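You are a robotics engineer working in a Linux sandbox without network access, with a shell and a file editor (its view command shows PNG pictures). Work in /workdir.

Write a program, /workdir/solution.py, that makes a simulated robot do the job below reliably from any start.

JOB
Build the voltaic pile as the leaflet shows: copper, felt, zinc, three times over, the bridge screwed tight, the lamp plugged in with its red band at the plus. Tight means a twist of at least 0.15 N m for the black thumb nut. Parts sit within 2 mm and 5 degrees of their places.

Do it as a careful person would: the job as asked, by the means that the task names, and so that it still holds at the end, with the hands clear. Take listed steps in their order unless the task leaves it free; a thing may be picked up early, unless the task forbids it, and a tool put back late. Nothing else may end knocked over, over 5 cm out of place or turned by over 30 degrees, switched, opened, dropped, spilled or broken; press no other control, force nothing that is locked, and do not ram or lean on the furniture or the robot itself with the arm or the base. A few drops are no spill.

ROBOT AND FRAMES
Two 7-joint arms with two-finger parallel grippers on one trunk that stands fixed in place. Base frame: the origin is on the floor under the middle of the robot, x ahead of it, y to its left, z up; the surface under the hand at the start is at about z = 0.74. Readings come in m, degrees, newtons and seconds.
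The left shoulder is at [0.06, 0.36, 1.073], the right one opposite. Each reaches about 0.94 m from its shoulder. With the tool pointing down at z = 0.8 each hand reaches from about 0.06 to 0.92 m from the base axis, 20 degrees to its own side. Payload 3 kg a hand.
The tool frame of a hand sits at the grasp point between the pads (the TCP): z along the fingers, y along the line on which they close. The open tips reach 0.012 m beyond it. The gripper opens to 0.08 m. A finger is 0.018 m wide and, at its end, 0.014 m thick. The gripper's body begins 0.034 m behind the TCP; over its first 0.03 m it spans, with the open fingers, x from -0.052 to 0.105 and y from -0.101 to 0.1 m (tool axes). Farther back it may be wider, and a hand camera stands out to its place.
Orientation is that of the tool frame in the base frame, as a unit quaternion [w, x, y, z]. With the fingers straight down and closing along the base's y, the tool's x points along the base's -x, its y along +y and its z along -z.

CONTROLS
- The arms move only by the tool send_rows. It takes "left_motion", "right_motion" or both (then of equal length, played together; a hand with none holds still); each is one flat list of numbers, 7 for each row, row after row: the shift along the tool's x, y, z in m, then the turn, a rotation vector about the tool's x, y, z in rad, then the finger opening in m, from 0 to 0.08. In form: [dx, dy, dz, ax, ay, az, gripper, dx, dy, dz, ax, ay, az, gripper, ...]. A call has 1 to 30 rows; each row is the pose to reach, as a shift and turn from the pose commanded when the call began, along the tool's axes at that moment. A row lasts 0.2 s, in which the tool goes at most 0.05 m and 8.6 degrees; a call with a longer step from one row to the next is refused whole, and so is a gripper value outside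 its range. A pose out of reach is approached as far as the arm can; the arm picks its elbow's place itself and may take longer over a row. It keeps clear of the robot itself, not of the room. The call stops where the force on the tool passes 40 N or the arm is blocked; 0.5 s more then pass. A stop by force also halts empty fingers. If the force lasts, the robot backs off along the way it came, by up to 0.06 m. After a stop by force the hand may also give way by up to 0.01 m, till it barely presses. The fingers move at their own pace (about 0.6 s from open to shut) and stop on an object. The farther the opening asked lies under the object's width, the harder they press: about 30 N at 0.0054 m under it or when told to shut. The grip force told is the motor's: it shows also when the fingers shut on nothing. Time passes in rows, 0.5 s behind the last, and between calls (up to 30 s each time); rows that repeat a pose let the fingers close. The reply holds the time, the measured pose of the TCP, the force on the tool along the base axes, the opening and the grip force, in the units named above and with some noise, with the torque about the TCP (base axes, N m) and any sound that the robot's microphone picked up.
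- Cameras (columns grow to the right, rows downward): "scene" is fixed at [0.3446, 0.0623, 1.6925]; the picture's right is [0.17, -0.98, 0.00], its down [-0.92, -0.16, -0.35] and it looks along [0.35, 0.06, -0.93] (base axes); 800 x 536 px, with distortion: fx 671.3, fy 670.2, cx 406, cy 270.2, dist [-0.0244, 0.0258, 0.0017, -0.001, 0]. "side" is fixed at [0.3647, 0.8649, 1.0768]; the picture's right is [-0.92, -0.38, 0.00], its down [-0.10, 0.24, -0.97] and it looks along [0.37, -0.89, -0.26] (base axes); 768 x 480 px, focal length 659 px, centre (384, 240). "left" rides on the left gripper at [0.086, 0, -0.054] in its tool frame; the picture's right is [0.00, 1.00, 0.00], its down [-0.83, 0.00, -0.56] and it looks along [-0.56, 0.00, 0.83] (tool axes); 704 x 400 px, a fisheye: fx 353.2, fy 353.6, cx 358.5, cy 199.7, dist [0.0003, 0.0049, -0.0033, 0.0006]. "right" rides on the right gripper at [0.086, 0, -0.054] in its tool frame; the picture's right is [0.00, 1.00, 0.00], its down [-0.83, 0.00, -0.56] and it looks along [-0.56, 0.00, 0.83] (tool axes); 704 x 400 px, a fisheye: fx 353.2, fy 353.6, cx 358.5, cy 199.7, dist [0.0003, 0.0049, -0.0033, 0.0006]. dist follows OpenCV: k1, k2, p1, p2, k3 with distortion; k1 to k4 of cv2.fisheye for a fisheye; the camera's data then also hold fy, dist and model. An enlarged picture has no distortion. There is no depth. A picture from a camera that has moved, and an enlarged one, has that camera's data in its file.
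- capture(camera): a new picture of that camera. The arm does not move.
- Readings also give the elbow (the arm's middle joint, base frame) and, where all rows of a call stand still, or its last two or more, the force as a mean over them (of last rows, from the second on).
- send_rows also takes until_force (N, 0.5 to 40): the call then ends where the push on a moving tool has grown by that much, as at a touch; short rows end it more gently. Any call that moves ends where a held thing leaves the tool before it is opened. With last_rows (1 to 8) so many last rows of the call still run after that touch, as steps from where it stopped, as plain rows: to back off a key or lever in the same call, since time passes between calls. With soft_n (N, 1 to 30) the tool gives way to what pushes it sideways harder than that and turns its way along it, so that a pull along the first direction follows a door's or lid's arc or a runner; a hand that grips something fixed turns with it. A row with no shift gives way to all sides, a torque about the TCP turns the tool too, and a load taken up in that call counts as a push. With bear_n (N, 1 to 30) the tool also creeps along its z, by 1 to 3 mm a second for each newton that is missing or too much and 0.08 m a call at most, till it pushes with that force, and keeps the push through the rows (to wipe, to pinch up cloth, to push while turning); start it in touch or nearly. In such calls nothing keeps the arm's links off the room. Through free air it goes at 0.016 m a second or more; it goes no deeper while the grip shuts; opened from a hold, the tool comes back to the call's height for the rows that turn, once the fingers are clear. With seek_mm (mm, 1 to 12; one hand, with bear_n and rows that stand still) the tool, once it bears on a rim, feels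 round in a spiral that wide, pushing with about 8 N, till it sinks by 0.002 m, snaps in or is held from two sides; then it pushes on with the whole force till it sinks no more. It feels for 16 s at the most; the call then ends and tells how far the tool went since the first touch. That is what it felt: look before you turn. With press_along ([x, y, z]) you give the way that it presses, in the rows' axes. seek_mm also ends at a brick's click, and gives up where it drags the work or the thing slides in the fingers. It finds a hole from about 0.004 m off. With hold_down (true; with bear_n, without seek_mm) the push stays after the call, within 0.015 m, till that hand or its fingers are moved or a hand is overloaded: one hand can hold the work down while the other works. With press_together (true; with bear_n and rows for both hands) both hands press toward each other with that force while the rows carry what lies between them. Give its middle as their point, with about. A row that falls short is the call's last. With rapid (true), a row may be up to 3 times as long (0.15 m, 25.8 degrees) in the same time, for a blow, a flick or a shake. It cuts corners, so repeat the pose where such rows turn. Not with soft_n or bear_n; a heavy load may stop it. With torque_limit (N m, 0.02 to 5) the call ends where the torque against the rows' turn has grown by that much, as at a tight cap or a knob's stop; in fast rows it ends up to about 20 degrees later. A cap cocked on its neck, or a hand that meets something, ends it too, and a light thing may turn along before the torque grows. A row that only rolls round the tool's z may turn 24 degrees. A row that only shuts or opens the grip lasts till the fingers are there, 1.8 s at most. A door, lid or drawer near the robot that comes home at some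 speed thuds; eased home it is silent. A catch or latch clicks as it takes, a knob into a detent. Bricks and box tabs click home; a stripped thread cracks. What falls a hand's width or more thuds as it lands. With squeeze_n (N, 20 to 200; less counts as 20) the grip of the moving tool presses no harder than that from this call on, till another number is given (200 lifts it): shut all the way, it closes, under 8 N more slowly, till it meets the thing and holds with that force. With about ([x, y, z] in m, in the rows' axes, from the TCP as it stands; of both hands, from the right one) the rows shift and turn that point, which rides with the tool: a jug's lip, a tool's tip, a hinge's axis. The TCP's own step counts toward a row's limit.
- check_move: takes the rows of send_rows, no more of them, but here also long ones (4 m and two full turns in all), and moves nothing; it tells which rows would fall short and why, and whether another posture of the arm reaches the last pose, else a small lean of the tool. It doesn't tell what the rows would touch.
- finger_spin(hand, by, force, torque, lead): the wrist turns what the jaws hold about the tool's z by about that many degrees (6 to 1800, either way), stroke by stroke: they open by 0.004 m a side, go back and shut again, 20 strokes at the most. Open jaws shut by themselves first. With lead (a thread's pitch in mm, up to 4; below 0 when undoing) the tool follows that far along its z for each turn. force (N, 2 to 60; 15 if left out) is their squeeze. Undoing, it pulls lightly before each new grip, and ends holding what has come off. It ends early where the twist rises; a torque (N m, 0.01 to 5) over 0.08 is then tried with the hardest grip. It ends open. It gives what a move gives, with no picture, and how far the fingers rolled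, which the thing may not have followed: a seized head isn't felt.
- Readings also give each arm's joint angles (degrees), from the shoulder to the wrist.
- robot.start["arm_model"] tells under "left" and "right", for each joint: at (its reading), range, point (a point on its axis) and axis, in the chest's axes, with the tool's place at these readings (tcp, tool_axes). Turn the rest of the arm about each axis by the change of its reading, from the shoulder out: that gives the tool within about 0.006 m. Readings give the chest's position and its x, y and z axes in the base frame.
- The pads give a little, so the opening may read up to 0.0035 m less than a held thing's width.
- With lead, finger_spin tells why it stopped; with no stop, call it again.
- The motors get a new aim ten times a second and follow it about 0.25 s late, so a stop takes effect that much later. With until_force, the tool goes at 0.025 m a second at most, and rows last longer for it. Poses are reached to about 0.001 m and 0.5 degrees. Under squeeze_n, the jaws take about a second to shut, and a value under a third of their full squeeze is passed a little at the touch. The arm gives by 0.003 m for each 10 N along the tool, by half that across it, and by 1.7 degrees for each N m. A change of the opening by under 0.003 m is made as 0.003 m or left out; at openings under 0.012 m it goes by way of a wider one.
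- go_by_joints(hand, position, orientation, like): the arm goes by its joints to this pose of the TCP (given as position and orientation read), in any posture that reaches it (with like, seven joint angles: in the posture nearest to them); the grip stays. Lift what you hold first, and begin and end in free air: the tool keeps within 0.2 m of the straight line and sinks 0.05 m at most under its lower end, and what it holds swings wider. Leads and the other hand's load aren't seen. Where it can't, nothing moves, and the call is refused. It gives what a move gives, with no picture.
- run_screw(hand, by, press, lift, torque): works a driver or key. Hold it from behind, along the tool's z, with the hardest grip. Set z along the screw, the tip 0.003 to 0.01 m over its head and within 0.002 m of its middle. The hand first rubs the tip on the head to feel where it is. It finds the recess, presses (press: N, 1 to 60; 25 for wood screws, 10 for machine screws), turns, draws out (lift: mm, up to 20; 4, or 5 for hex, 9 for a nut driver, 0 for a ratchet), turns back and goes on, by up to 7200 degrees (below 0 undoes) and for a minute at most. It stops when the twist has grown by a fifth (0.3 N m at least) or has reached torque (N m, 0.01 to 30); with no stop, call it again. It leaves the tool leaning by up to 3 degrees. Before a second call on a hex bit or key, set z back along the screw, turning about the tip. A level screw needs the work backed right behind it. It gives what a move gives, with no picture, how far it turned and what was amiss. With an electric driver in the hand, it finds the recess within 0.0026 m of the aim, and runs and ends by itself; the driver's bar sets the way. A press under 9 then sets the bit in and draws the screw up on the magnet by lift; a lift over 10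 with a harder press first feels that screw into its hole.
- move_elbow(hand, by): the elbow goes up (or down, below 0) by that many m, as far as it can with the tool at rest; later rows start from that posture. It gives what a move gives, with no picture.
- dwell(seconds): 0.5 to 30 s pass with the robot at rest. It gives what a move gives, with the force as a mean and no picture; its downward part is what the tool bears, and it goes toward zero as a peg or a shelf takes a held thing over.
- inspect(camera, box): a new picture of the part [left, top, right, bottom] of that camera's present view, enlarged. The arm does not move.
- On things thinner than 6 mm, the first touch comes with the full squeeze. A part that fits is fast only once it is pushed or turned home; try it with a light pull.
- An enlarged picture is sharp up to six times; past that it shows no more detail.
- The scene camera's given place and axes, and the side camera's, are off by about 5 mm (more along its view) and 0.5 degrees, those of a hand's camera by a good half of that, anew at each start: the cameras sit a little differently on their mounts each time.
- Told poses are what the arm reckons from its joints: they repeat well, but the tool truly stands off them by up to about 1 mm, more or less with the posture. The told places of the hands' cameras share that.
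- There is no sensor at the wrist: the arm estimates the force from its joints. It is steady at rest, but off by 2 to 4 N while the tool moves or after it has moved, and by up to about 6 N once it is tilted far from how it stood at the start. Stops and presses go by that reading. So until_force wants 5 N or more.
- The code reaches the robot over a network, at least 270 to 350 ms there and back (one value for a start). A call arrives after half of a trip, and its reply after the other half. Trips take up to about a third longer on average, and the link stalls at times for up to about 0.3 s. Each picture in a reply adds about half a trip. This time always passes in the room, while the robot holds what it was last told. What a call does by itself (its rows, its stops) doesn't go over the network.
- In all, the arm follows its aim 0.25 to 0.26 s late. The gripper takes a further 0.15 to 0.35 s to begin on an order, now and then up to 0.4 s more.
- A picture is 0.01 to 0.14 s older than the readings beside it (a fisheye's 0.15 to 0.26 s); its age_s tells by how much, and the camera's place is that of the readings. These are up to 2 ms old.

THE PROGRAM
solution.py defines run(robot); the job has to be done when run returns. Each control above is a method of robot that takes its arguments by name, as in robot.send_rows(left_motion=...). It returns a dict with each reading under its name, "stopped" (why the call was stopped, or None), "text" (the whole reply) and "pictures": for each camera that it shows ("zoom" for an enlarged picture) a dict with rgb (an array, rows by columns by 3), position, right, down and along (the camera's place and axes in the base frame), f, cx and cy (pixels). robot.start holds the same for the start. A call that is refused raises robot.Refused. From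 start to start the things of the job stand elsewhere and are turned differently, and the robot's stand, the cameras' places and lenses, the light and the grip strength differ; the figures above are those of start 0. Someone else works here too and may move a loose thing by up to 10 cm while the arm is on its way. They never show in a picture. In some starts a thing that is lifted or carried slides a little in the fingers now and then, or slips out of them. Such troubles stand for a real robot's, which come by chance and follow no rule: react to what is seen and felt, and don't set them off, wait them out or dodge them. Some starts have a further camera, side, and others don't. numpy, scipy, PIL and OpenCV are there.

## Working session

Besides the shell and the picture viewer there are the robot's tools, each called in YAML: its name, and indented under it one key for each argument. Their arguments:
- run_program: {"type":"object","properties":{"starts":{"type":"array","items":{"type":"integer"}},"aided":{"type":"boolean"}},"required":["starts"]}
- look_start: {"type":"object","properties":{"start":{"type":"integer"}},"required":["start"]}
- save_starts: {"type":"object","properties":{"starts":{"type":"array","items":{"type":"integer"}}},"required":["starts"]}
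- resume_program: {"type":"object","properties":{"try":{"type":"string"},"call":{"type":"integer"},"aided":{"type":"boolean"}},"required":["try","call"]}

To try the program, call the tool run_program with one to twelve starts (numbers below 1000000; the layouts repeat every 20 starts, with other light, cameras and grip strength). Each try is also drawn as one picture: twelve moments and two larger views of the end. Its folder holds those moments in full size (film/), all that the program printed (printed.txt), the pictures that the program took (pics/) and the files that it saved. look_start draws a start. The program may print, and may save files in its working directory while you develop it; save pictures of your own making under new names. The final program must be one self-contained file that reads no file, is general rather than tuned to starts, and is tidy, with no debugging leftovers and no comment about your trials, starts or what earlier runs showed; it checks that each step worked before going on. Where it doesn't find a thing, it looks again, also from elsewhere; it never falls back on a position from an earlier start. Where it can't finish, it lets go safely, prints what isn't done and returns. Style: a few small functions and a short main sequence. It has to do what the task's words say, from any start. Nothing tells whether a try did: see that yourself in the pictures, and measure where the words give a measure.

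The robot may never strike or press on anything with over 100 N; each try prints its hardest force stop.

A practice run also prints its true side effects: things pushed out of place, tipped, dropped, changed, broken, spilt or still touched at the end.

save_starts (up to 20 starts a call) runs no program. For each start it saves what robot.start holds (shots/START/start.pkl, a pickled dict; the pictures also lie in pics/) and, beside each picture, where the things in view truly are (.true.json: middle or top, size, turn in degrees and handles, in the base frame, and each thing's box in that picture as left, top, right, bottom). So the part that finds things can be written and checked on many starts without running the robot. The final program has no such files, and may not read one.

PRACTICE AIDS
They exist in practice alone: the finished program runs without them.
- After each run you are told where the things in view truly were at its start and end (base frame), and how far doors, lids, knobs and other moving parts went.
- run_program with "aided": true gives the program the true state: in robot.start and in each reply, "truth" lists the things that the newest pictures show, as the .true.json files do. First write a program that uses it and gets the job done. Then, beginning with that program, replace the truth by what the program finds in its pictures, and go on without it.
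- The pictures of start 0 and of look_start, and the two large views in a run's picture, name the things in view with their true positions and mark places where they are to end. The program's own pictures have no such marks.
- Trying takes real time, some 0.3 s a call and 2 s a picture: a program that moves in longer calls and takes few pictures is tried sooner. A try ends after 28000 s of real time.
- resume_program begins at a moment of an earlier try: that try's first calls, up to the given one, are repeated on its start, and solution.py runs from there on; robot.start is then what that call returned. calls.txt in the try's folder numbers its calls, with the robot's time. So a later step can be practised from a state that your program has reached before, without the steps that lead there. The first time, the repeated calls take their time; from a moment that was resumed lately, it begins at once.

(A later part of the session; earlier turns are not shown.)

View /workdir/v/sc2.png

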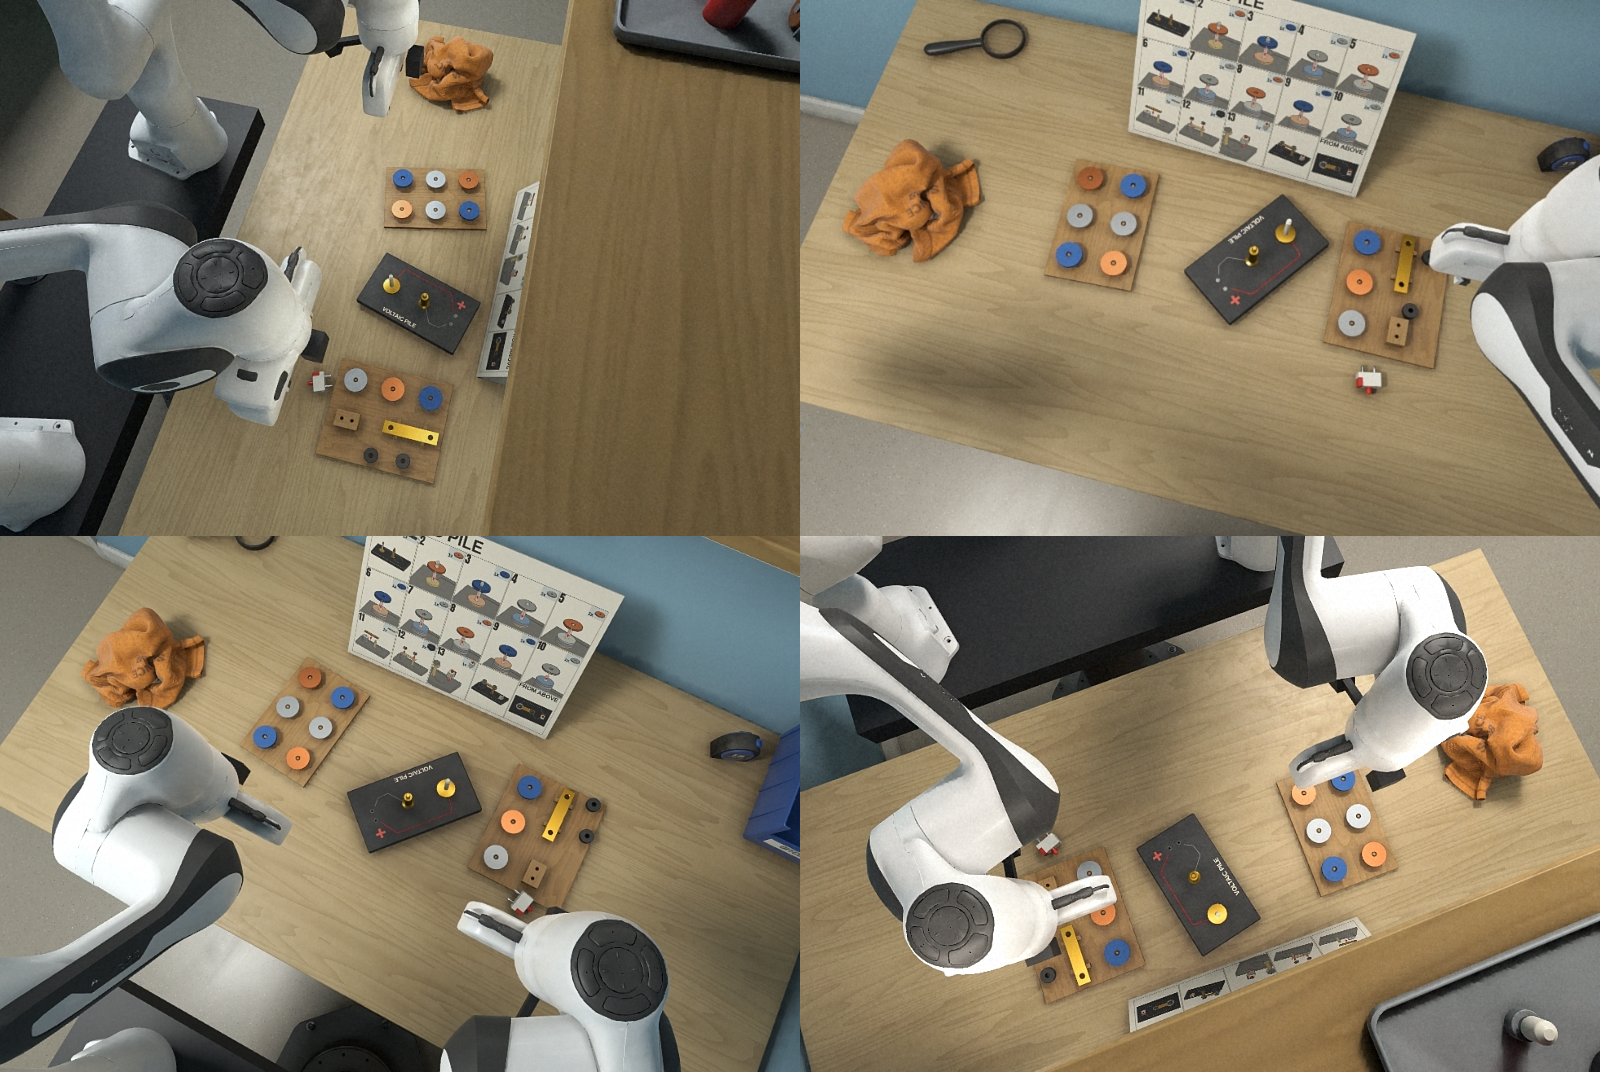

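View /workdir/v/sc4.png

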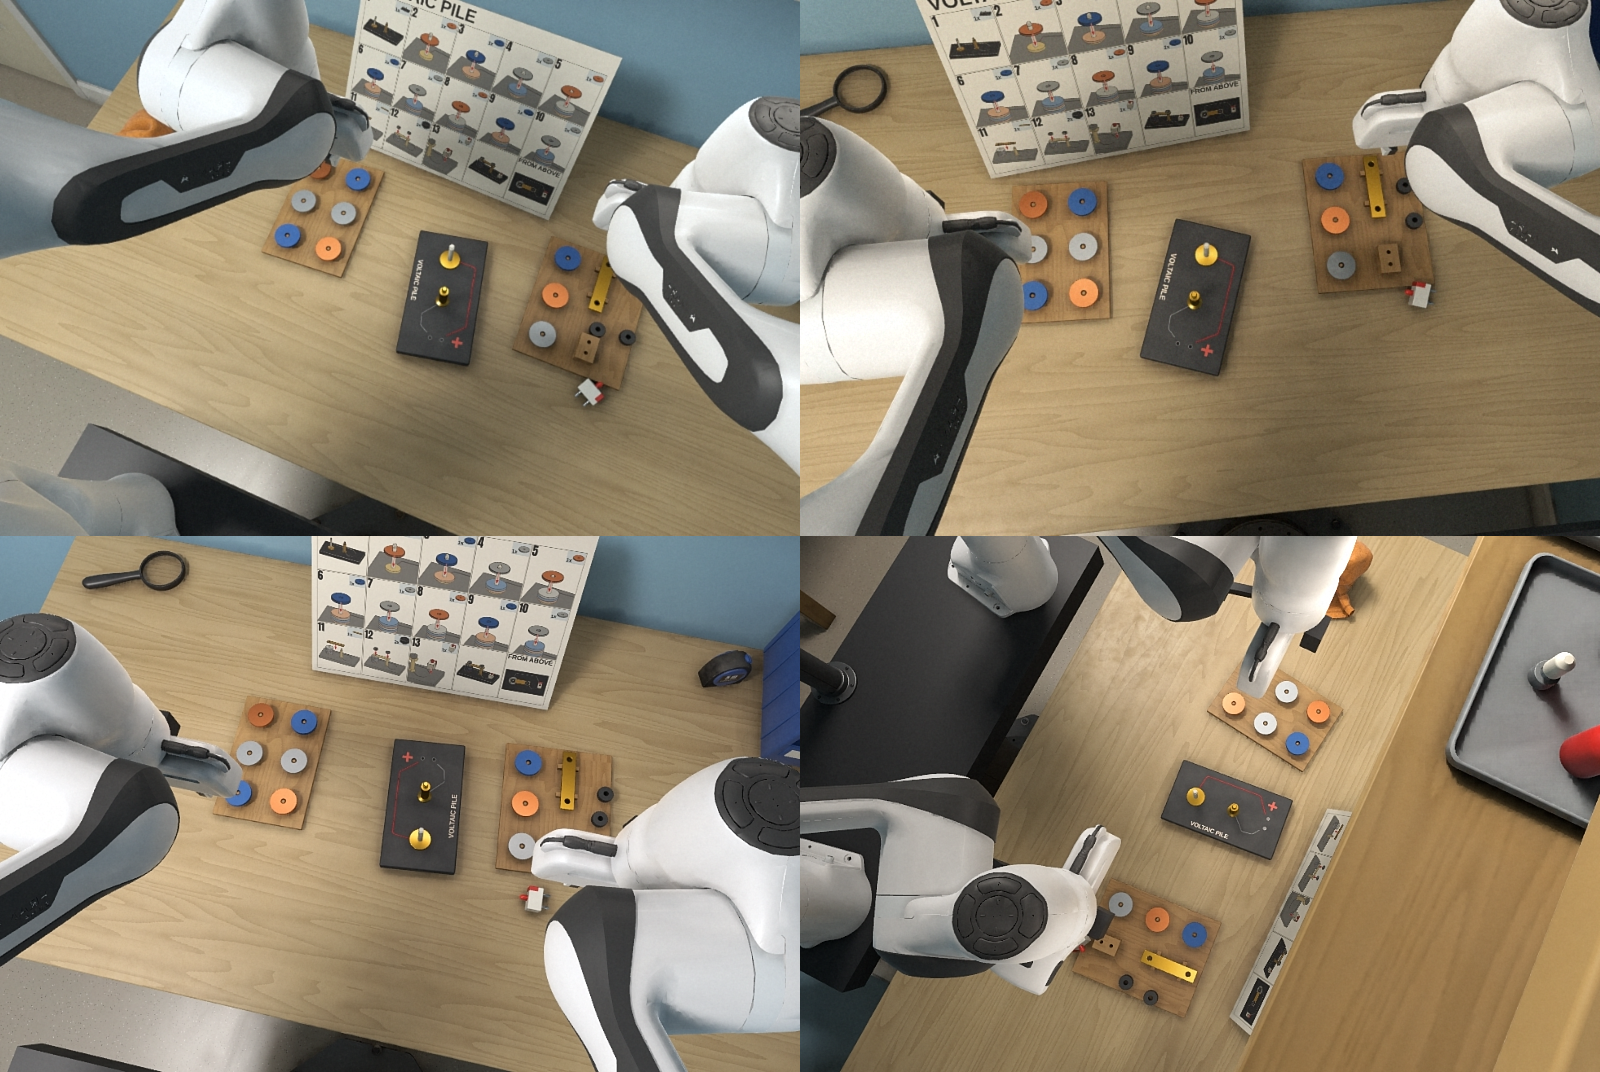

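```bash
cd /workdir; cat > solution.py <<'E'
def run(robot):
    r=robot.inspect(camera='scene',box=[350,0,530,170])
    print(r['text'])
    print({k:v for k,v in r['pictures']['zoom'].items() if k!='rgb'}, r['pictures']['zoom']['rgb'].shape)
    robot.inspect(camera='scene',box=[365,100,515,175])
    robot.inspect(camera='scene',box=[500,110,650,195])
    robot.inspect(camera='scene',box=[310,220,490,350])
    robot.inspect(camera='scene',box=[500,190,650,390])
    robot.inspect(camera='side',box=[320,230,520,380])
    r=robot.inspect(camera='right',box=[290,0,480,210])
    print({k:v for k,v in r['pictures']['zoom'].items() if k!='rgb'}, r['pictures']['zoom']['rgb'].shape)
    robot.inspect(camera='right',box=[330,225,470,300])
    robot.inspect(camera='right',box=[460,225,600,300])
    r=robot.capture(camera='right')
    print(r.keys()); print(r['text'])
    r=robot.send_rows(right_motion=[0,0,0.01,0,0,0,0.08])
    print(r.keys(), r['pictures'].keys()); print(r['text'])
    print([a for a in dir(robot) if not a.startswith('_')])
E
```

```text
(no output)
```

run_program:
  starts: [0]
  aided: true

```text
start 0: the program ran to its end; ended at 6 s after 11 calls; force stops 0; side effects: none; picture: runs/002_start0/film.png
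truly, at the start (base frame, m): pile stand middle [0.664, 0.131, 0.78], turned 117.0 degrees; copper disc middle [0.812, 0.395, 0.759], turned -87.0 degrees; felt disc middle [0.669, 0.388, 0.76], turned -87.0 degrees; zinc disc middle [0.663, -0.072, 0.759], turned -90.0 degrees; copper disc middle [0.672, 0.312, 0.759], turned -87.0 degrees; felt disc middle [0.807, -0.072, 0.76], turned -90.0 degrees; zinc disc middle [0.744, 0.316, 0.759], turned -87.0 degrees; copper disc middle [0.735, -0.072, 0.759], turned -90.0 degrees; felt disc middle [0.816, 0.319, 0.76], turned -87.0 degrees; zinc disc middle [0.74, 0.392, 0.759], turned -87.0 degrees; brass bridge middle [0.785, -0.14, 0.759], turned 0.0 degrees; black thumb nut middle [0.778, -0.191, 0.755], turned 160.0 degrees; black thumb nut middle [0.695, -0.187, 0.755], turned -34.0 degrees; lamp plug middle [0.599, -0.166, 0.75], turned 176.0 degrees; fittings board middle [0.735, -0.125, 0.753], turned -90.0 degrees; disc board middle [0.742, 0.354, 0.75], turned -87.0 degrees
truly, at the end (base frame, m): pile stand middle [0.664, 0.131, 0.78], turned 117.0 degrees; copper disc middle [0.812, 0.395, 0.759], turned -87.0 degrees; felt disc middle [0.669, 0.388, 0.76], turned -87.0 degrees; zinc disc middle [0.663, -0.072, 0.759], turned -90.0 degrees; copper disc middle [0.672, 0.312, 0.759], turned -87.0 degrees; felt disc middle [0.807, -0.072, 0.76], turned -90.0 degrees; zinc disc middle [0.744, 0.316, 0.759], turned -87.0 degrees; copper disc middle [0.735, -0.072, 0.759], turned -90.0 degrees; felt disc middle [0.816, 0.319, 0.76], turned -87.0 degrees; zinc disc middle [0.74, 0.392, 0.759], turned -87.0 degrees; brass bridge middle [0.785, -0.14, 0.759], turned 0.0 degrees; black thumb nut middle [0.778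, -0.191, 0.755], turned 160.0 degrees; black thumb nut middle [0.695, -0.187, 0.755], turned -34.0 degrees; lamp plug middle [0.599, -0.166, 0.75], turned 176.0 degrees; fittings board middle [0.735, -0.125, 0.753], turned -90.0 degrees; disc board middle [0.742, 0.354, 0.75], turned -87.0 degrees
3.13 times; it has an f, cx and cy of its own
{'position': array([0.3446, 0.0623, 1.6925]), 'right': array([ 0.1747, -0.9846,  0.    ]), 'down': array([-0.9205, -0.1633, -0.355 ]), 'along': array([ 0.3496,  0.062 , -0.9349]), 'f': 2099.4, 'cx': 292.5, 'cy': 851.9, 'age_s': 0.094} (538, 800, 3)
{'position': array([ 0.5656, -0.1493,  1.1388]), 'right': array([-3.e-04,  1.e+00, -8.e-04]), 'down': array([8.278e-01, 7.000e-04, 5.611e-01]), 'along': array([ 5.611e-01, -6.000e-04, -8.278e-01]), 'f': 1014.0, 'cx': 258.8, 'cy': 673.1, 'age_s': 0.217} (704, 704, 3)
dict_keys(['stopped', 'text', 'taken', 'truth', 'pictures'])
taken
dict_keys(['stopped', 'text', 'clock', 'left_position', 'left_orientation', 'left_ft_force', 'left_ft_torque', 'left_opening', 'left_grasp_force', 'left_joint angles', 'left_elbow', 'right_position', 'right_orientation', 'right_ft_force', 'right_ft_torque', 'right_opening', 'right_grasp_force', 'right_joint angles', 'right_elbow', "right joints allow a turn about the tool's z of", 'chest position', 'chest axes', 'truth', 'pictures']) dict_keys([])
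clock: 5.7
left_position: [0.5841, 0.3578, 1.0841]
left_orientation: [0.0, -0.001, 1.0, 0.0]
left_ft_force: [-0.2, 0.0, 0.0]
left_ft_torque: [-0.01, -0.04, 0.0]
left_opening: 0.08
left_grasp_force: 0.1
left_joint angles: [0.5, -4.6, -0.2, 121.9, 0.0, 62.7, 0.3]
left_elbow: [0.1171, 0.36, 1.3949]
right_position: [0.651, -0.1498, 1.0753]
right_orientation: [0.0, -0.001, 1.0, 0.0]
right_ft_force: [-0.1, 1.0, 1.9]
right_ft_torque: [-0.18, 0.08, -0.02]
right_opening: 0.08
right_grasp_force: 0.1
right_joint angles: [16.0, 13.7, 4.0, 100.0, -1.1, 66.4, 20.2]
right_elbow: [0.207, -0.3121, 1.361]
right joints allow a turn about the tool's z of: [100.0, -230.0]
chest position: [0.0001, 0.0001, 1.0729]
chest axes: [[1.0, 0.0, 0.0], [0.0, 1.0, 0.0], [0.0, 0.0, 1.0]]
['Refused', 'start']
```

```bash
cd /workdir; ls -R runs/002_start0; cat runs/002_start0/calls.txt; python3 -c "
import cv2,glob,numpy as np
fs=sorted(glob.glob('runs/002_start0/pics/*zoom*.png'))
for f in fs: print(f,cv2.imread(f).shape)
a=[cv2.imread(f) for f in fs]
cv2.imwrite('v/a.png',np.vstack([np.hstack([a[1][:538],a[2][:538]]),np.hstack([a[3][:538],a[4][:538]])]) if a[1].shape[0]>=538 else np.vstack([a[1],a[2]]))
"
```

```text
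runs/002_start0:
calls.txt
film
film.png
pics
printed.txt
solution.py

runs/002_start0/film:
00_0s.png
01_0s.png
02_0s.png
03_6s.png
04_6s.png
05_6s.png
06_6s.png
07_6s.png
08_6s.png
09_6s.png
10_6s.png
11_6s.png

runs/002_start0/pics:
000_left.json
000_left.png
000_right.json
000_right.png
000_scene.json
000_scene.png
000_side.json
000_side.png
001_zoom.json
001_zoom.png
002_zoom.json
002_zoom.png
003_zoom.json
003_zoom.png
004_zoom.json
004_zoom.png
005_zoom.json
005_zoom.png
006_zoom.json
006_zoom.png
007_zoom.json
007_zoom.png
008_zoom.json
008_zoom.png
009_zoom.json
009_zoom.png
010_right.json
010_right.png
1 0.2 s inspect
2 0.7 s inspect
3 1.2 s inspect
4 1.7 s inspect
5 2.1 s inspect
6 2.6 s inspect
7 3.1 s inspect
8 3.5 s inspect
9 4.0 s inspect
10 4.5 s capture
11 5.7 s send_rows
runs/002_start0/pics/001_zoom.png (538, 800, 3)
runs/002_start0/pics/002_zoom.png (538, 800, 3)
runs/002_start0/pics/003_zoom.png (538, 800, 3)
runs/002_start0/pics/004_zoom.png (538, 800, 3)
runs/002_start0/pics/005_zoom.png (538, 800, 3)
runs/002_start0/pics/006_zoom.png (480, 768, 3)
runs/002_start0/pics/007_zoom.png (704, 704, 3)
runs/002_start0/pics/008_zoom.png (704, 704, 3)
runs/002_start0/pics/009_zoom.png (704, 704, 3)
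```

View /workdir/v/a.png

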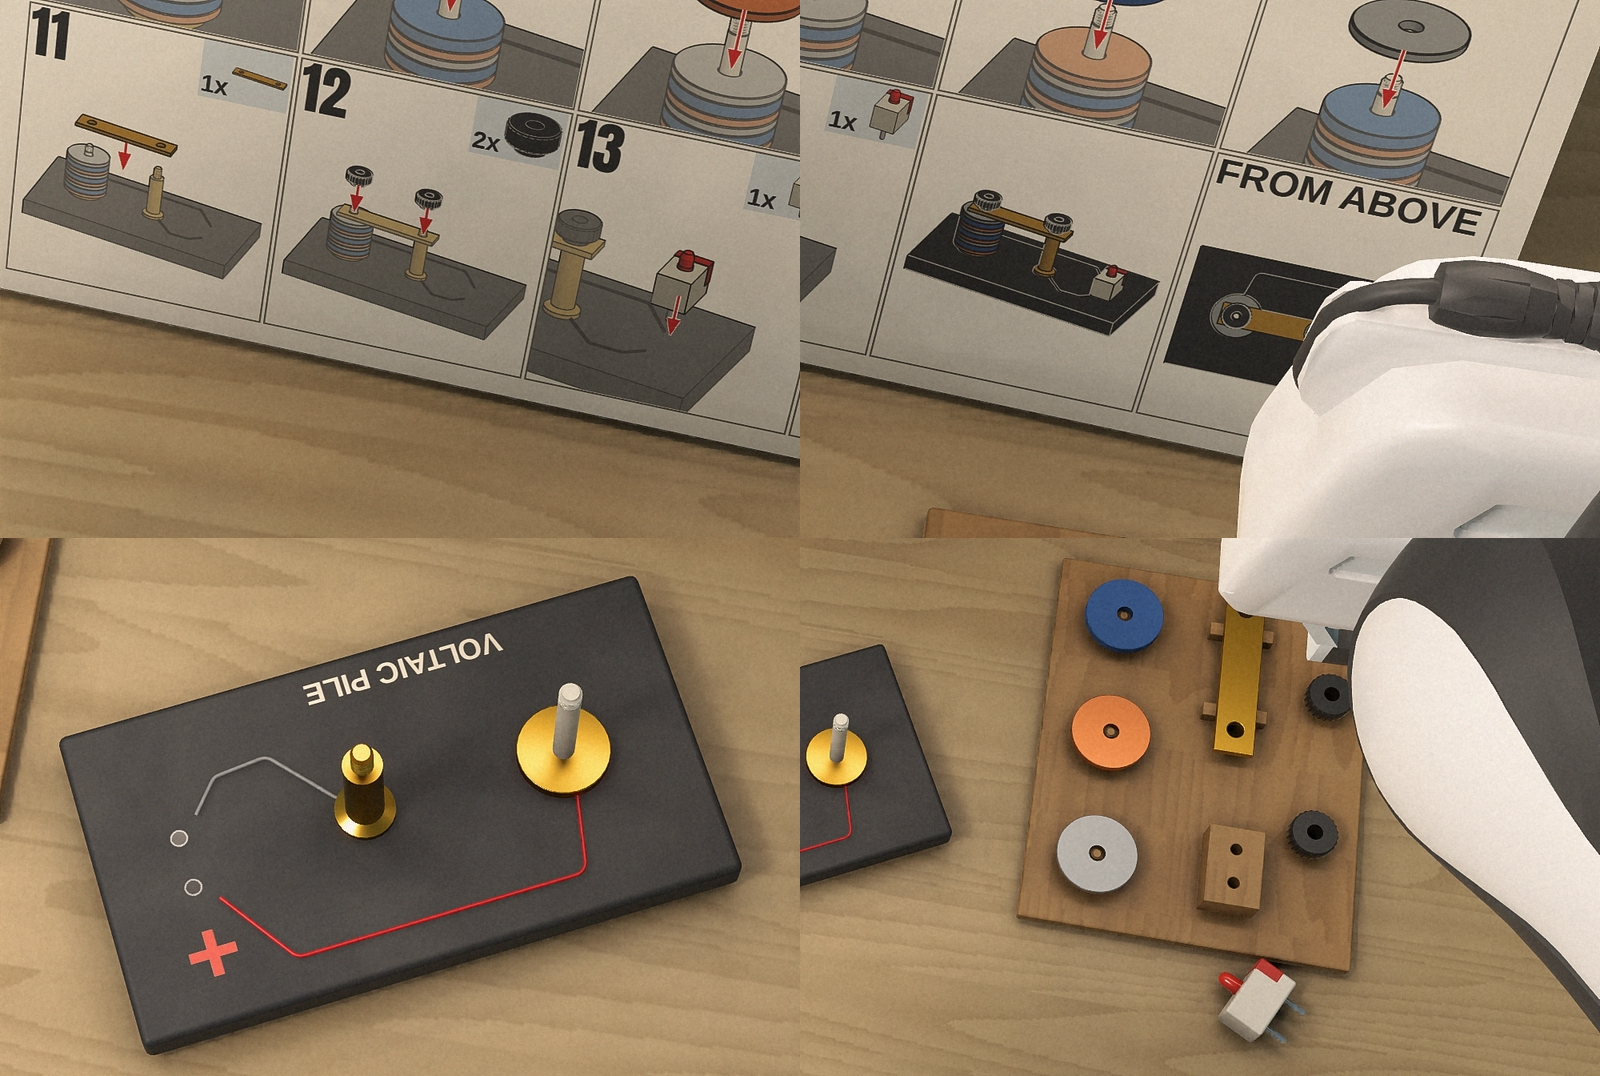

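```bash
cd /workdir; python3 -c "
import cv2,glob,numpy as np
p='runs/002_start0/pics/'
a=cv2.imread(p+'006_zoom.png');b=cv2.imread(p+'007_zoom.png')
a=cv2.copyMakeBorder(a,0,704-480,0,0,cv2.BORDER_CONSTANT)
cv2.imwrite('v/a.png',np.hstack([a,b]))
"; cat runs/002_start0/pics/007_zoom.json
```

```text
{"position": [0.5656, -0.1493, 1.1388], "right": [-0.0003, 1.0, -0.0008], "down": [0.8278, 0.0007, 0.5611], "along": [0.5611, -0.0006, -0.8278], "f": 1014.0, "cx": 258.8, "cy": 673.1, "age_s": 0.217}
```

View /workdir/v/a.png

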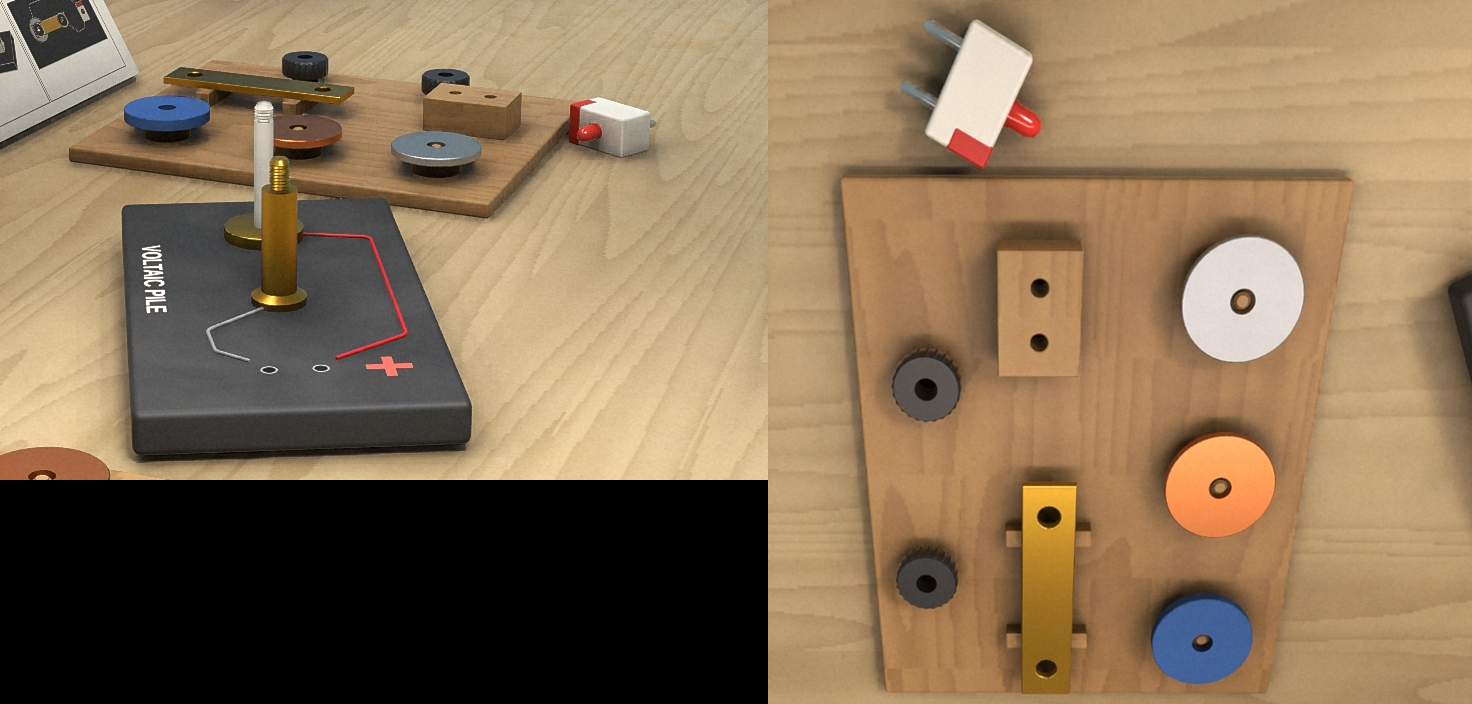

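```bash
cd /workdir; mkdir -p dev; cat > dev/lib0.py <<'E'
import pickle, numpy as np, cv2
from scipy.spatial.transform import Rotation as Rot
DOWN=np.diag([-1.,1,-1])
def rz(d): return Rot.from_euler('z',d,degrees=True).as_matrix()
def ry(d): return Rot.from_euler('y',d,degrees=True).as_matrix()
def ori(yaw,lean=0): return rz(yaw)@ry(lean)@DOWN   # lean>0: hand leans to +x (camera side up)
def project(p,P):
    P=np.atleast_2d(P)-p['position']; c=np.stack([P@p['right'],P@p['down'],P@p['along']],-1)
    xy=c[:,:2]/c[:,2:]; r=np.linalg.norm(xy,axis=1,keepdims=True)+1e-12
    if p.get('model')=='fisheye':
        t=np.arctan(r);k=p['dist']; xy=xy/r*t*(1+k[0]*t**2+k[1]*t**4+k[2]*t**6+k[3]*t**8)
    elif p.get('model')=='radial':
        k=p['dist']; xy=xy*(1+k[0]*r**2+k[1]*r**4)
    return xy*[p['f'],p.get('fy',p['f'])]+[p['cx'],p['cy']]
class Bot:
    def __init__(s,robot):
        s.r=robot; s.st=dict(robot.start); s.grip={'left':.08,'right':.08}; s.log=[]; s.cams=dict(robot.start.get('pictures',{}))
    def pose(s,h):
        w,x,y,z=s.st[h+'_orientation']; return np.array(s.st[h+'_position']),Rot.from_quat([x,y,z,w]).as_matrix()
    def upd(s,r):
        s.st.update(r); return r
    def go(s,h,p=None,R=None,grip=None,step=.04,deg=8,hold=0,**kw):
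        p0,R0=s.pose(h); p=p0 if p is None else np.array(p,float); R=R0 if R is None else R
        if grip is not None: s.grip[h]=grip
        d=R0.T@(p-p0); w=Rot.from_matrix(R0.T@R).as_rotvec()
        n=int(max(1,np.ceil(np.linalg.norm(d)/step),np.ceil(np.degrees(np.linalg.norm(w))/deg)))
        m=min(n,30-hold); rows=[]
        for i in list(range(1,m+1))+[m]*hold: rows+=[*(d*i/n),*(w*i/n),s.grip[h]]
        r=s.upd(s.r.send_rows(**{h+'_motion':[float(v) for v in rows]},**kw))
        if m<n and not r['stopped']: return s.go(h,p,R,None,step,deg,hold,**kw)
        if r['stopped']: print('STOP',r['stopped'])
        return r
    def brief(s,h,tag=''):
        print(tag,h,s.st[h+'_position'],s.st[h+'_orientation'],'F',s.st[h+'_ft_force'],'T',s.st[h+'_ft_torque'],'o',s.st[h+'_opening'],s.st[h+'_grasp_force'])
    def zoom(s,cam,P,half,tag=''):
        c=dict(s.cams[cam])
        if cam in('left','right'):
            p,R=s.pose(cam); c['position']=p+R@[.086,0,-.054]; c['right']=R@[0,1,0]; c['down']=R@[-.828,0,-.561]; c['along']=R@[-.561,0,.828]
        u=project(c,np.array(P,float))[0]; H,W=c['rgb'].shape[:2]
        box=[max(0,u[0]-half),max(0,u[1]-half),min(W,u[0]+half),min(H,u[1]+half)]
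        r=s.r.inspect(camera=cam,box=[int(b) for b in box]); s.keep(cam,r['pictures']['zoom'],r,tag); return r
    def cap(s,cam,tag=''):
        r=s.r.capture(camera=cam); s.keep(cam,r['pictures'][cam],r,tag); return r
    def keep(s,cam,pic,r,tag):
        s.log.append(dict(tag=tag,cam=cam,pic=pic,truth=r.get('truth'),st={k:v for k,v in s.st.items() if k not in('pictures','truth','text')}))
    def save(s): pickle.dump(s.log,open('log.pkl','wb'))
E
cat > dev/e1.py <<'E'
def run(robot):
    b=Bot(robot)
    b.go('right',[.45,-.45,1.08])
    P=np.array([.56,.42,1.0])
    cam=robot.start['pictures']['side']['position']
    a=np.degrees(np.arctan2(*(P-cam)[1::-1]))
    for yaw in (a+90,a+180,a):
        b.go('left',P,ori(a+90)); b.go('left',P,ori(yaw)); b.brief('left')
        b.zoom('side',P+[0,0,.04],150,'hand')
    b.go('left',P,ori(a+90),grip=0.02,hold=4); b.zoom('side',P+[0,0,.0],55,'hand')
    b.go('left',P,ori(a)); b.zoom('side',P+[0,0,.0],55,'hand')
    b.go('left',P,ori(0),grip=.08,hold=4)
    S=np.array([.664,.131,.77])
    for yaw,lean,back,z in [(0,0,0.02,.95),(-45,0,0.02,.95),(-90,0,0.02,.95),(45,0,.02,.95),(0,25,0,.93),(0,0,.0,.87),(-60,0,0.0,.87),(-110,0,0.0,.87),(0,0,-.03,1.03)]:
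        R=ori(yaw,lean)
        b.go('left',[*(S[:2]+back*R[:2,0]),z],R,hold=1); b.brief('left'); print(b.st['left_joint angles'])
        b.zoom('left',S,190,'stand')
    b.cap('left')
    b.cap('scene')
    b.save()
E
cat dev/lib0.py dev/e1.py > solution.py
```

```text
(no output)
```

run_program:
  starts: [0]
  aided: true

```text
start 0: the program ran to its end; ended at 60 s after 35 calls; force stops 0; side effects: none; picture: runs/003_start0/film.png
truly, at the start (base frame, m): pile stand middle [0.664, 0.131, 0.78], turned 117.0 degrees; copper disc middle [0.812, 0.395, 0.759], turned -87.0 degrees; felt disc middle [0.669, 0.388, 0.76], turned -87.0 degrees; zinc disc middle [0.663, -0.072, 0.759], turned -90.0 degrees; copper disc middle [0.672, 0.312, 0.759], turned -87.0 degrees; felt disc middle [0.807, -0.072, 0.76], turned -90.0 degrees; zinc disc middle [0.744, 0.316, 0.759], turned -87.0 degrees; copper disc middle [0.735, -0.072, 0.759], turned -90.0 degrees; felt disc middle [0.816, 0.319, 0.76], turned -87.0 degrees; zinc disc middle [0.74, 0.392, 0.759], turned -87.0 degrees; brass bridge middle [0.785, -0.14, 0.759], turned 0.0 degrees; black thumb nut middle [0.778, -0.191, 0.755], turned 160.0 degrees; black thumb nut middle [0.695, -0.187, 0.755], turned -34.0 degrees; lamp plug middle [0.599, -0.166, 0.75], turned 176.0 degrees; fittings board middle [0.735, -0.125, 0.753], turned -90.0 degrees; disc board middle [0.742, 0.354, 0.75], turned -87.0 degrees
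truly, at the end (base frame, m): pile stand middle [0.664, 0.131, 0.78], turned 117.0 degrees; copper disc middle [0.812, 0.395, 0.759], turned -87.0 degrees; felt disc middle [0.669, 0.388, 0.76], turned -87.0 degrees; zinc disc middle [0.663, -0.072, 0.759], turned -90.0 degrees; copper disc middle [0.672, 0.312, 0.759], turned -87.0 degrees; felt disc middle [0.807, -0.072, 0.76], turned -90.0 degrees; zinc disc middle [0.744, 0.316, 0.759], turned -87.0 degrees; copper disc middle [0.735, -0.072, 0.759], turned -90.0 degrees; felt disc middle [0.816, 0.319, 0.76], turned -87.0 degrees; zinc disc middle [0.74, 0.392, 0.759], turned -87.0 degrees; brass bridge middle [0.785, -0.14, 0.759], turned 0.0 degrees; black thumb nut middle [0.778, -0.191, 0.755], turned 160.0 degrees; black thumb nut middle [0.695, -0.187, 0.755], turned -34.0 degrees; lamp plug middle [0.599, -0.166, 0.75], turned 176.0 degrees; disc board middle [0.742, 0.354, 0.75], turned -87.0 degrees; voltaic pile leaflet middle [0.985, 0.023, 0.873], turned -94.0 degrees
 left [0.5608, 0.4201, 1.0003] [-0.002, -0.205, 0.979, 0.0] F [-0.6, -1.8, 0.2] T [0.14, -0.19, 0.15] o 0.08 0.0
 left [0.56, 0.4199, 1.0] [-0.005, 0.838, -0.545, 0.0] F [-2.3, -1.3, -0.8] T [0.24, -0.27, 0.1] o 0.08 0.0
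 left [0.5604, 0.4202, 0.9997] [0.001, 0.548, 0.837, -0.001] F [-0.3, -2.1, 0.2] T [0.13, -0.24, 0.04] o 0.08 0.0
 left [0.6437, 0.131, 0.9498] [0.0, -0.002, 1.0, 0.0] F [-1.5, -0.6, -0.5] T [0.03, -0.24, 0.02] o 0.0799 0.0
[13.8, 21.3, 8.2, 108.5, -3.8, 50.5, 24.1]
 left [0.6495, 0.1446, 0.9496] [-0.001, 0.385, 0.923, 0.0] F [-0.3, -2.4, -1.0] T [0.22, -0.26, -0.02] o 0.0799 0.0
[7.0, 21.8, 14.2, 108.2, -6.8, 50.9, -20.8]
 left [0.6639, 0.152, 0.9509] [0.002, 0.708, 0.706, -0.002] F [-1.5, -1.2, -0.3] T [0.07, -0.39, 0.1] o 0.0799 0.0
[0.4, 24.2, 20.4, 105.5, -10.2, 52.0, -64.7]
 left [0.6499, 0.1165, 0.9499] [0.001, -0.384, 0.924, 0.0] F [0.2, -1.0, -1.7] T [0.12, -0.14, 0.13] o 0.0799 0.0
[21.6, 22.8, 0.9, 105.9, -0.6, 51.2, 67.9]
 left [0.664, 0.1312, 0.9297] [-0.216, 0.0, 0.976, 0.0] F [-3.0, -2.0, 0.2] T [0.16, -0.3, -0.11] o 0.0799 0.2
[11.6, 41.3, 9.4, 76.7, 2.1, 85.9, 19.4]
 left [0.6643, 0.1309, 0.8706] [-0.002, -0.001, 1.0, 0.003] F [-0.8, -2.2, -0.4] T [0.25, -0.17, 0.13] o 0.0799 0.1
[15.0, 31.6, 6.3, 105.0, -5.2, 44.0, 24.2]
 left [0.6642, 0.1314, 0.8689] [0.0, 0.501, 0.866, -0.001] F [-1.7, -0.9, 0.1] T [0.09, -0.3, 0.09] o 0.0799 0.0
[4.9, 32.8, 17.2, 105.2, -13.1, 44.0, -31.1]
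 left [0.6634, 0.1309, 0.8708] [0.001, 0.819, 0.573, 0.002] F [-0.8, -1.2, -1.0] T [0.15, -0.02, 0.08] o 0.0799 0.1
[-3.0, 34.2, 26.0, 105.1, -20.4, 45.2, -76.4]
 left [0.6945, 0.1305, 1.0297] [0.001, -0.001, 1.0, -0.001] F [-1.5, -3.1, -0.2] T [0.21, -0.21, 0.12] o 0.0799 0.1
[11.1, 24.4, 10.4, 91.5, -4.7, 64.4, 22.8]
```

```bash
cd /workdir; ls runs/003_start0 runs/003_start0/*/ | head -70 | tr '\n' ' '; cat > dev/tools.py <<'E'
import cv2,numpy as np,pickle,glob,sys
def sheet(ims,cols,out='v/a.png',w=None):
    if w: ims=[cv2.resize(i,(w,int(i.shape[0]*w/i.shape[1])),interpolation=cv2.INTER_AREA if w<i.shape[1] else cv2.INTER_CUBIC) for i in ims]
    H=max(i.shape[0] for i in ims);W=max(i.shape[1] for i in ims)
    ims=[cv2.copyMakeBorder(np.ascontiguousarray(i),0,H-i.shape[0],0,W-i.shape[1],cv2.BORDER_CONSTANT) for i in ims]
    while len(ims)%cols: ims.append(ims[0]*0)
    cv2.imwrite('/workdir/'+out,np.vstack([np.hstack(ims[i:i+cols]) for i in range(0,len(ims),cols)])[...,::-1])
def load(run):
    return pickle.load(open(glob.glob(f'/workdir/runs/{run}*/**/log.pkl',recursive=True)[0],'rb'))
E
cd dev; python3 -c "
from tools import *
L=load('003')
sheet([l['pic']['rgb'][:,100:668] for l in L[:5]],3)
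"
```

```text
runs/003_start0: calls.txt film film.png log.pkl pics printed.txt solution.py  runs/003_start0/film/: 00_0s.png 01_5s.png 02_10s.png 03_17s.png 04_26s.png 05_32s.png 06_43s.png 07_48s.png 08_54s.png 09_59s.png 10_60s.png 11_60s.png  runs/003_start0/pics/: 000_left.json 000_left.png 000_right.json 000_right.png 000_scene.json 000_scene.png 000_side.json 000_side.png 005_zoom.json 005_zoom.png 008_zoom.json 008_zoom.png 013_zoom.json 013_zoom.png 015_zoom.json 015_zoom.png 018_zoom.json 018_zoom.png 022_zoom.json 022_zoom.png 024_zoom.json 024_zoom.png 027_zoom.json 027_zoom.png 029_zoom.json 029_zoom.png 032_zoom.json 032_zoom.png 035_zoom.json 035_zoom.png 037_zoom.json 037_zoom.png 040_zoom.json 040_zoom.png 042_zoom.json 042_zoom.png 043_left.json 043_left.png 045_scene.json 045_scene.png 
```

View /workdir/v/a.png

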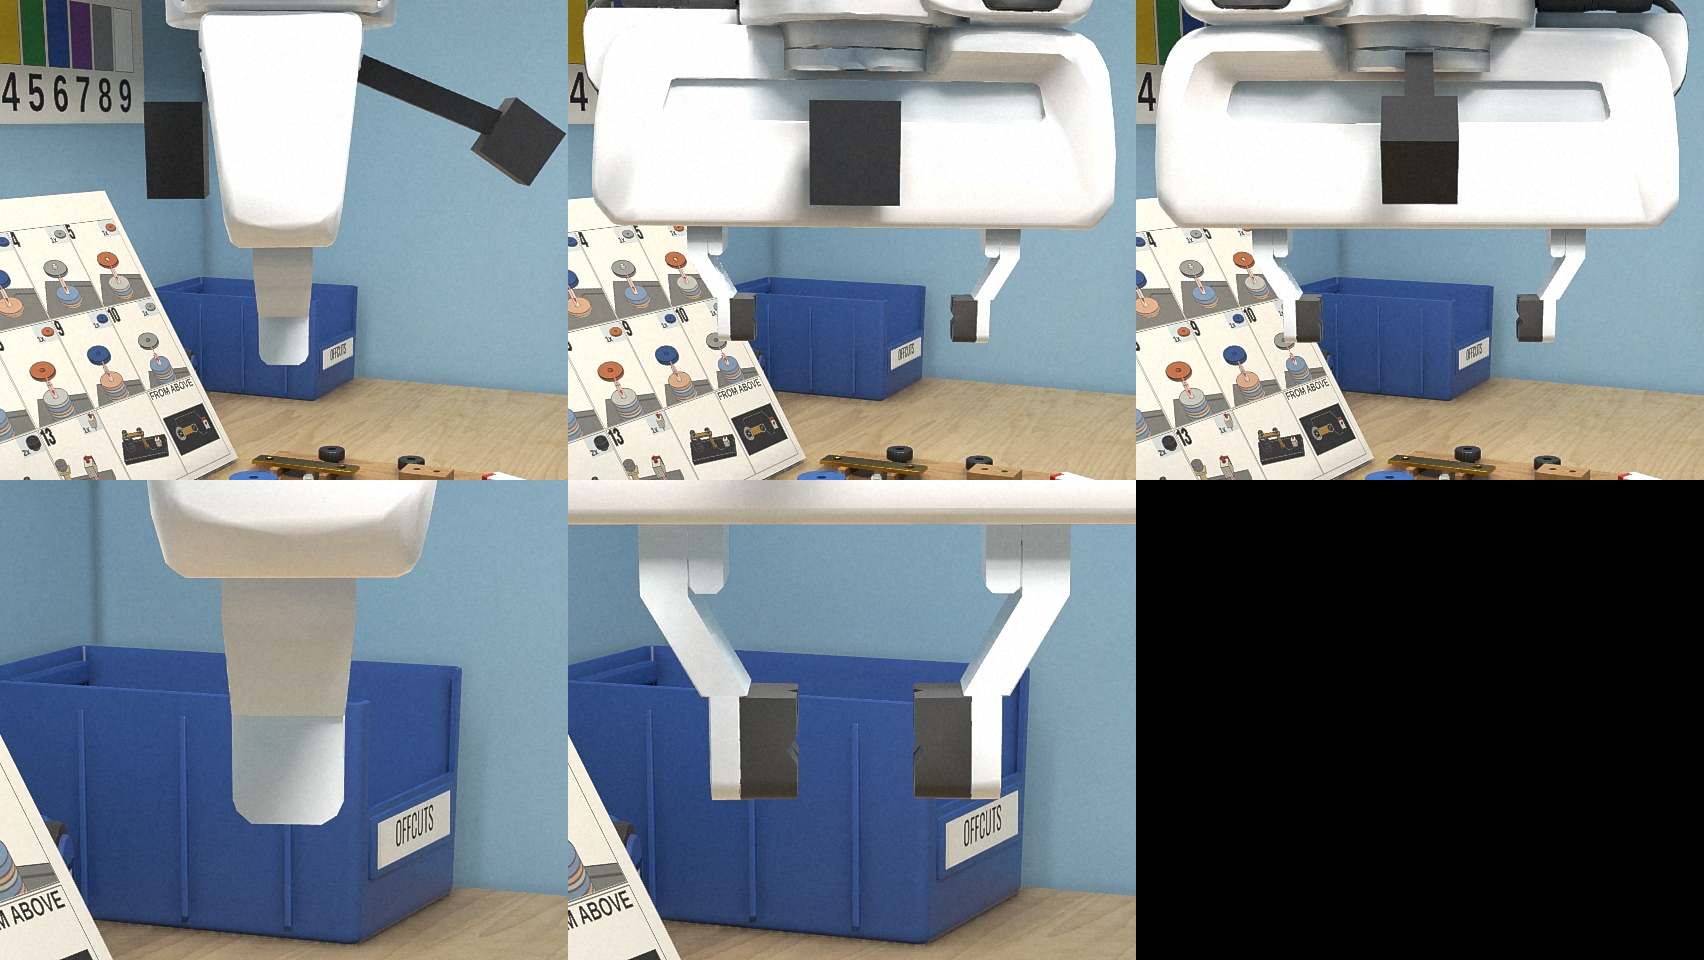

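```bash
cd /workdir/dev; python3 -c "
from tools import *
L=load('003')
print([(l['pic']['rgb'].shape,l['pic']['f'],l['pic']['cx'],l['pic']['cy']) for l in L[5:]])
sheet([l['pic']['rgb'] for l in L[5:14]],3,w=560)
"
```

```text
[((704, 704, 3), 517.0, 353.0, 425.3), ((704, 704, 3), 517.0, 350.7, 425.3), ((704, 704, 3), 517.0, 353.0, 427.2), ((704, 704, 3), 517.0, 350.7, 426.2), ((704, 704, 3), 516.6, 353.0, 316.3), ((704, 704, 3), 517.0, 355.3, 397.7), ((704, 704, 3), 517.0, 353.0, 395.6), ((704, 704, 3), 517.0, 353.0, 397.6), ((704, 704, 3), 517.0, 350.7, 504.0), ((400, 704, 3), 353.2, 358.5, 199.7), ((536, 800, 3), 671.3, 406.0, 270.2)]
```

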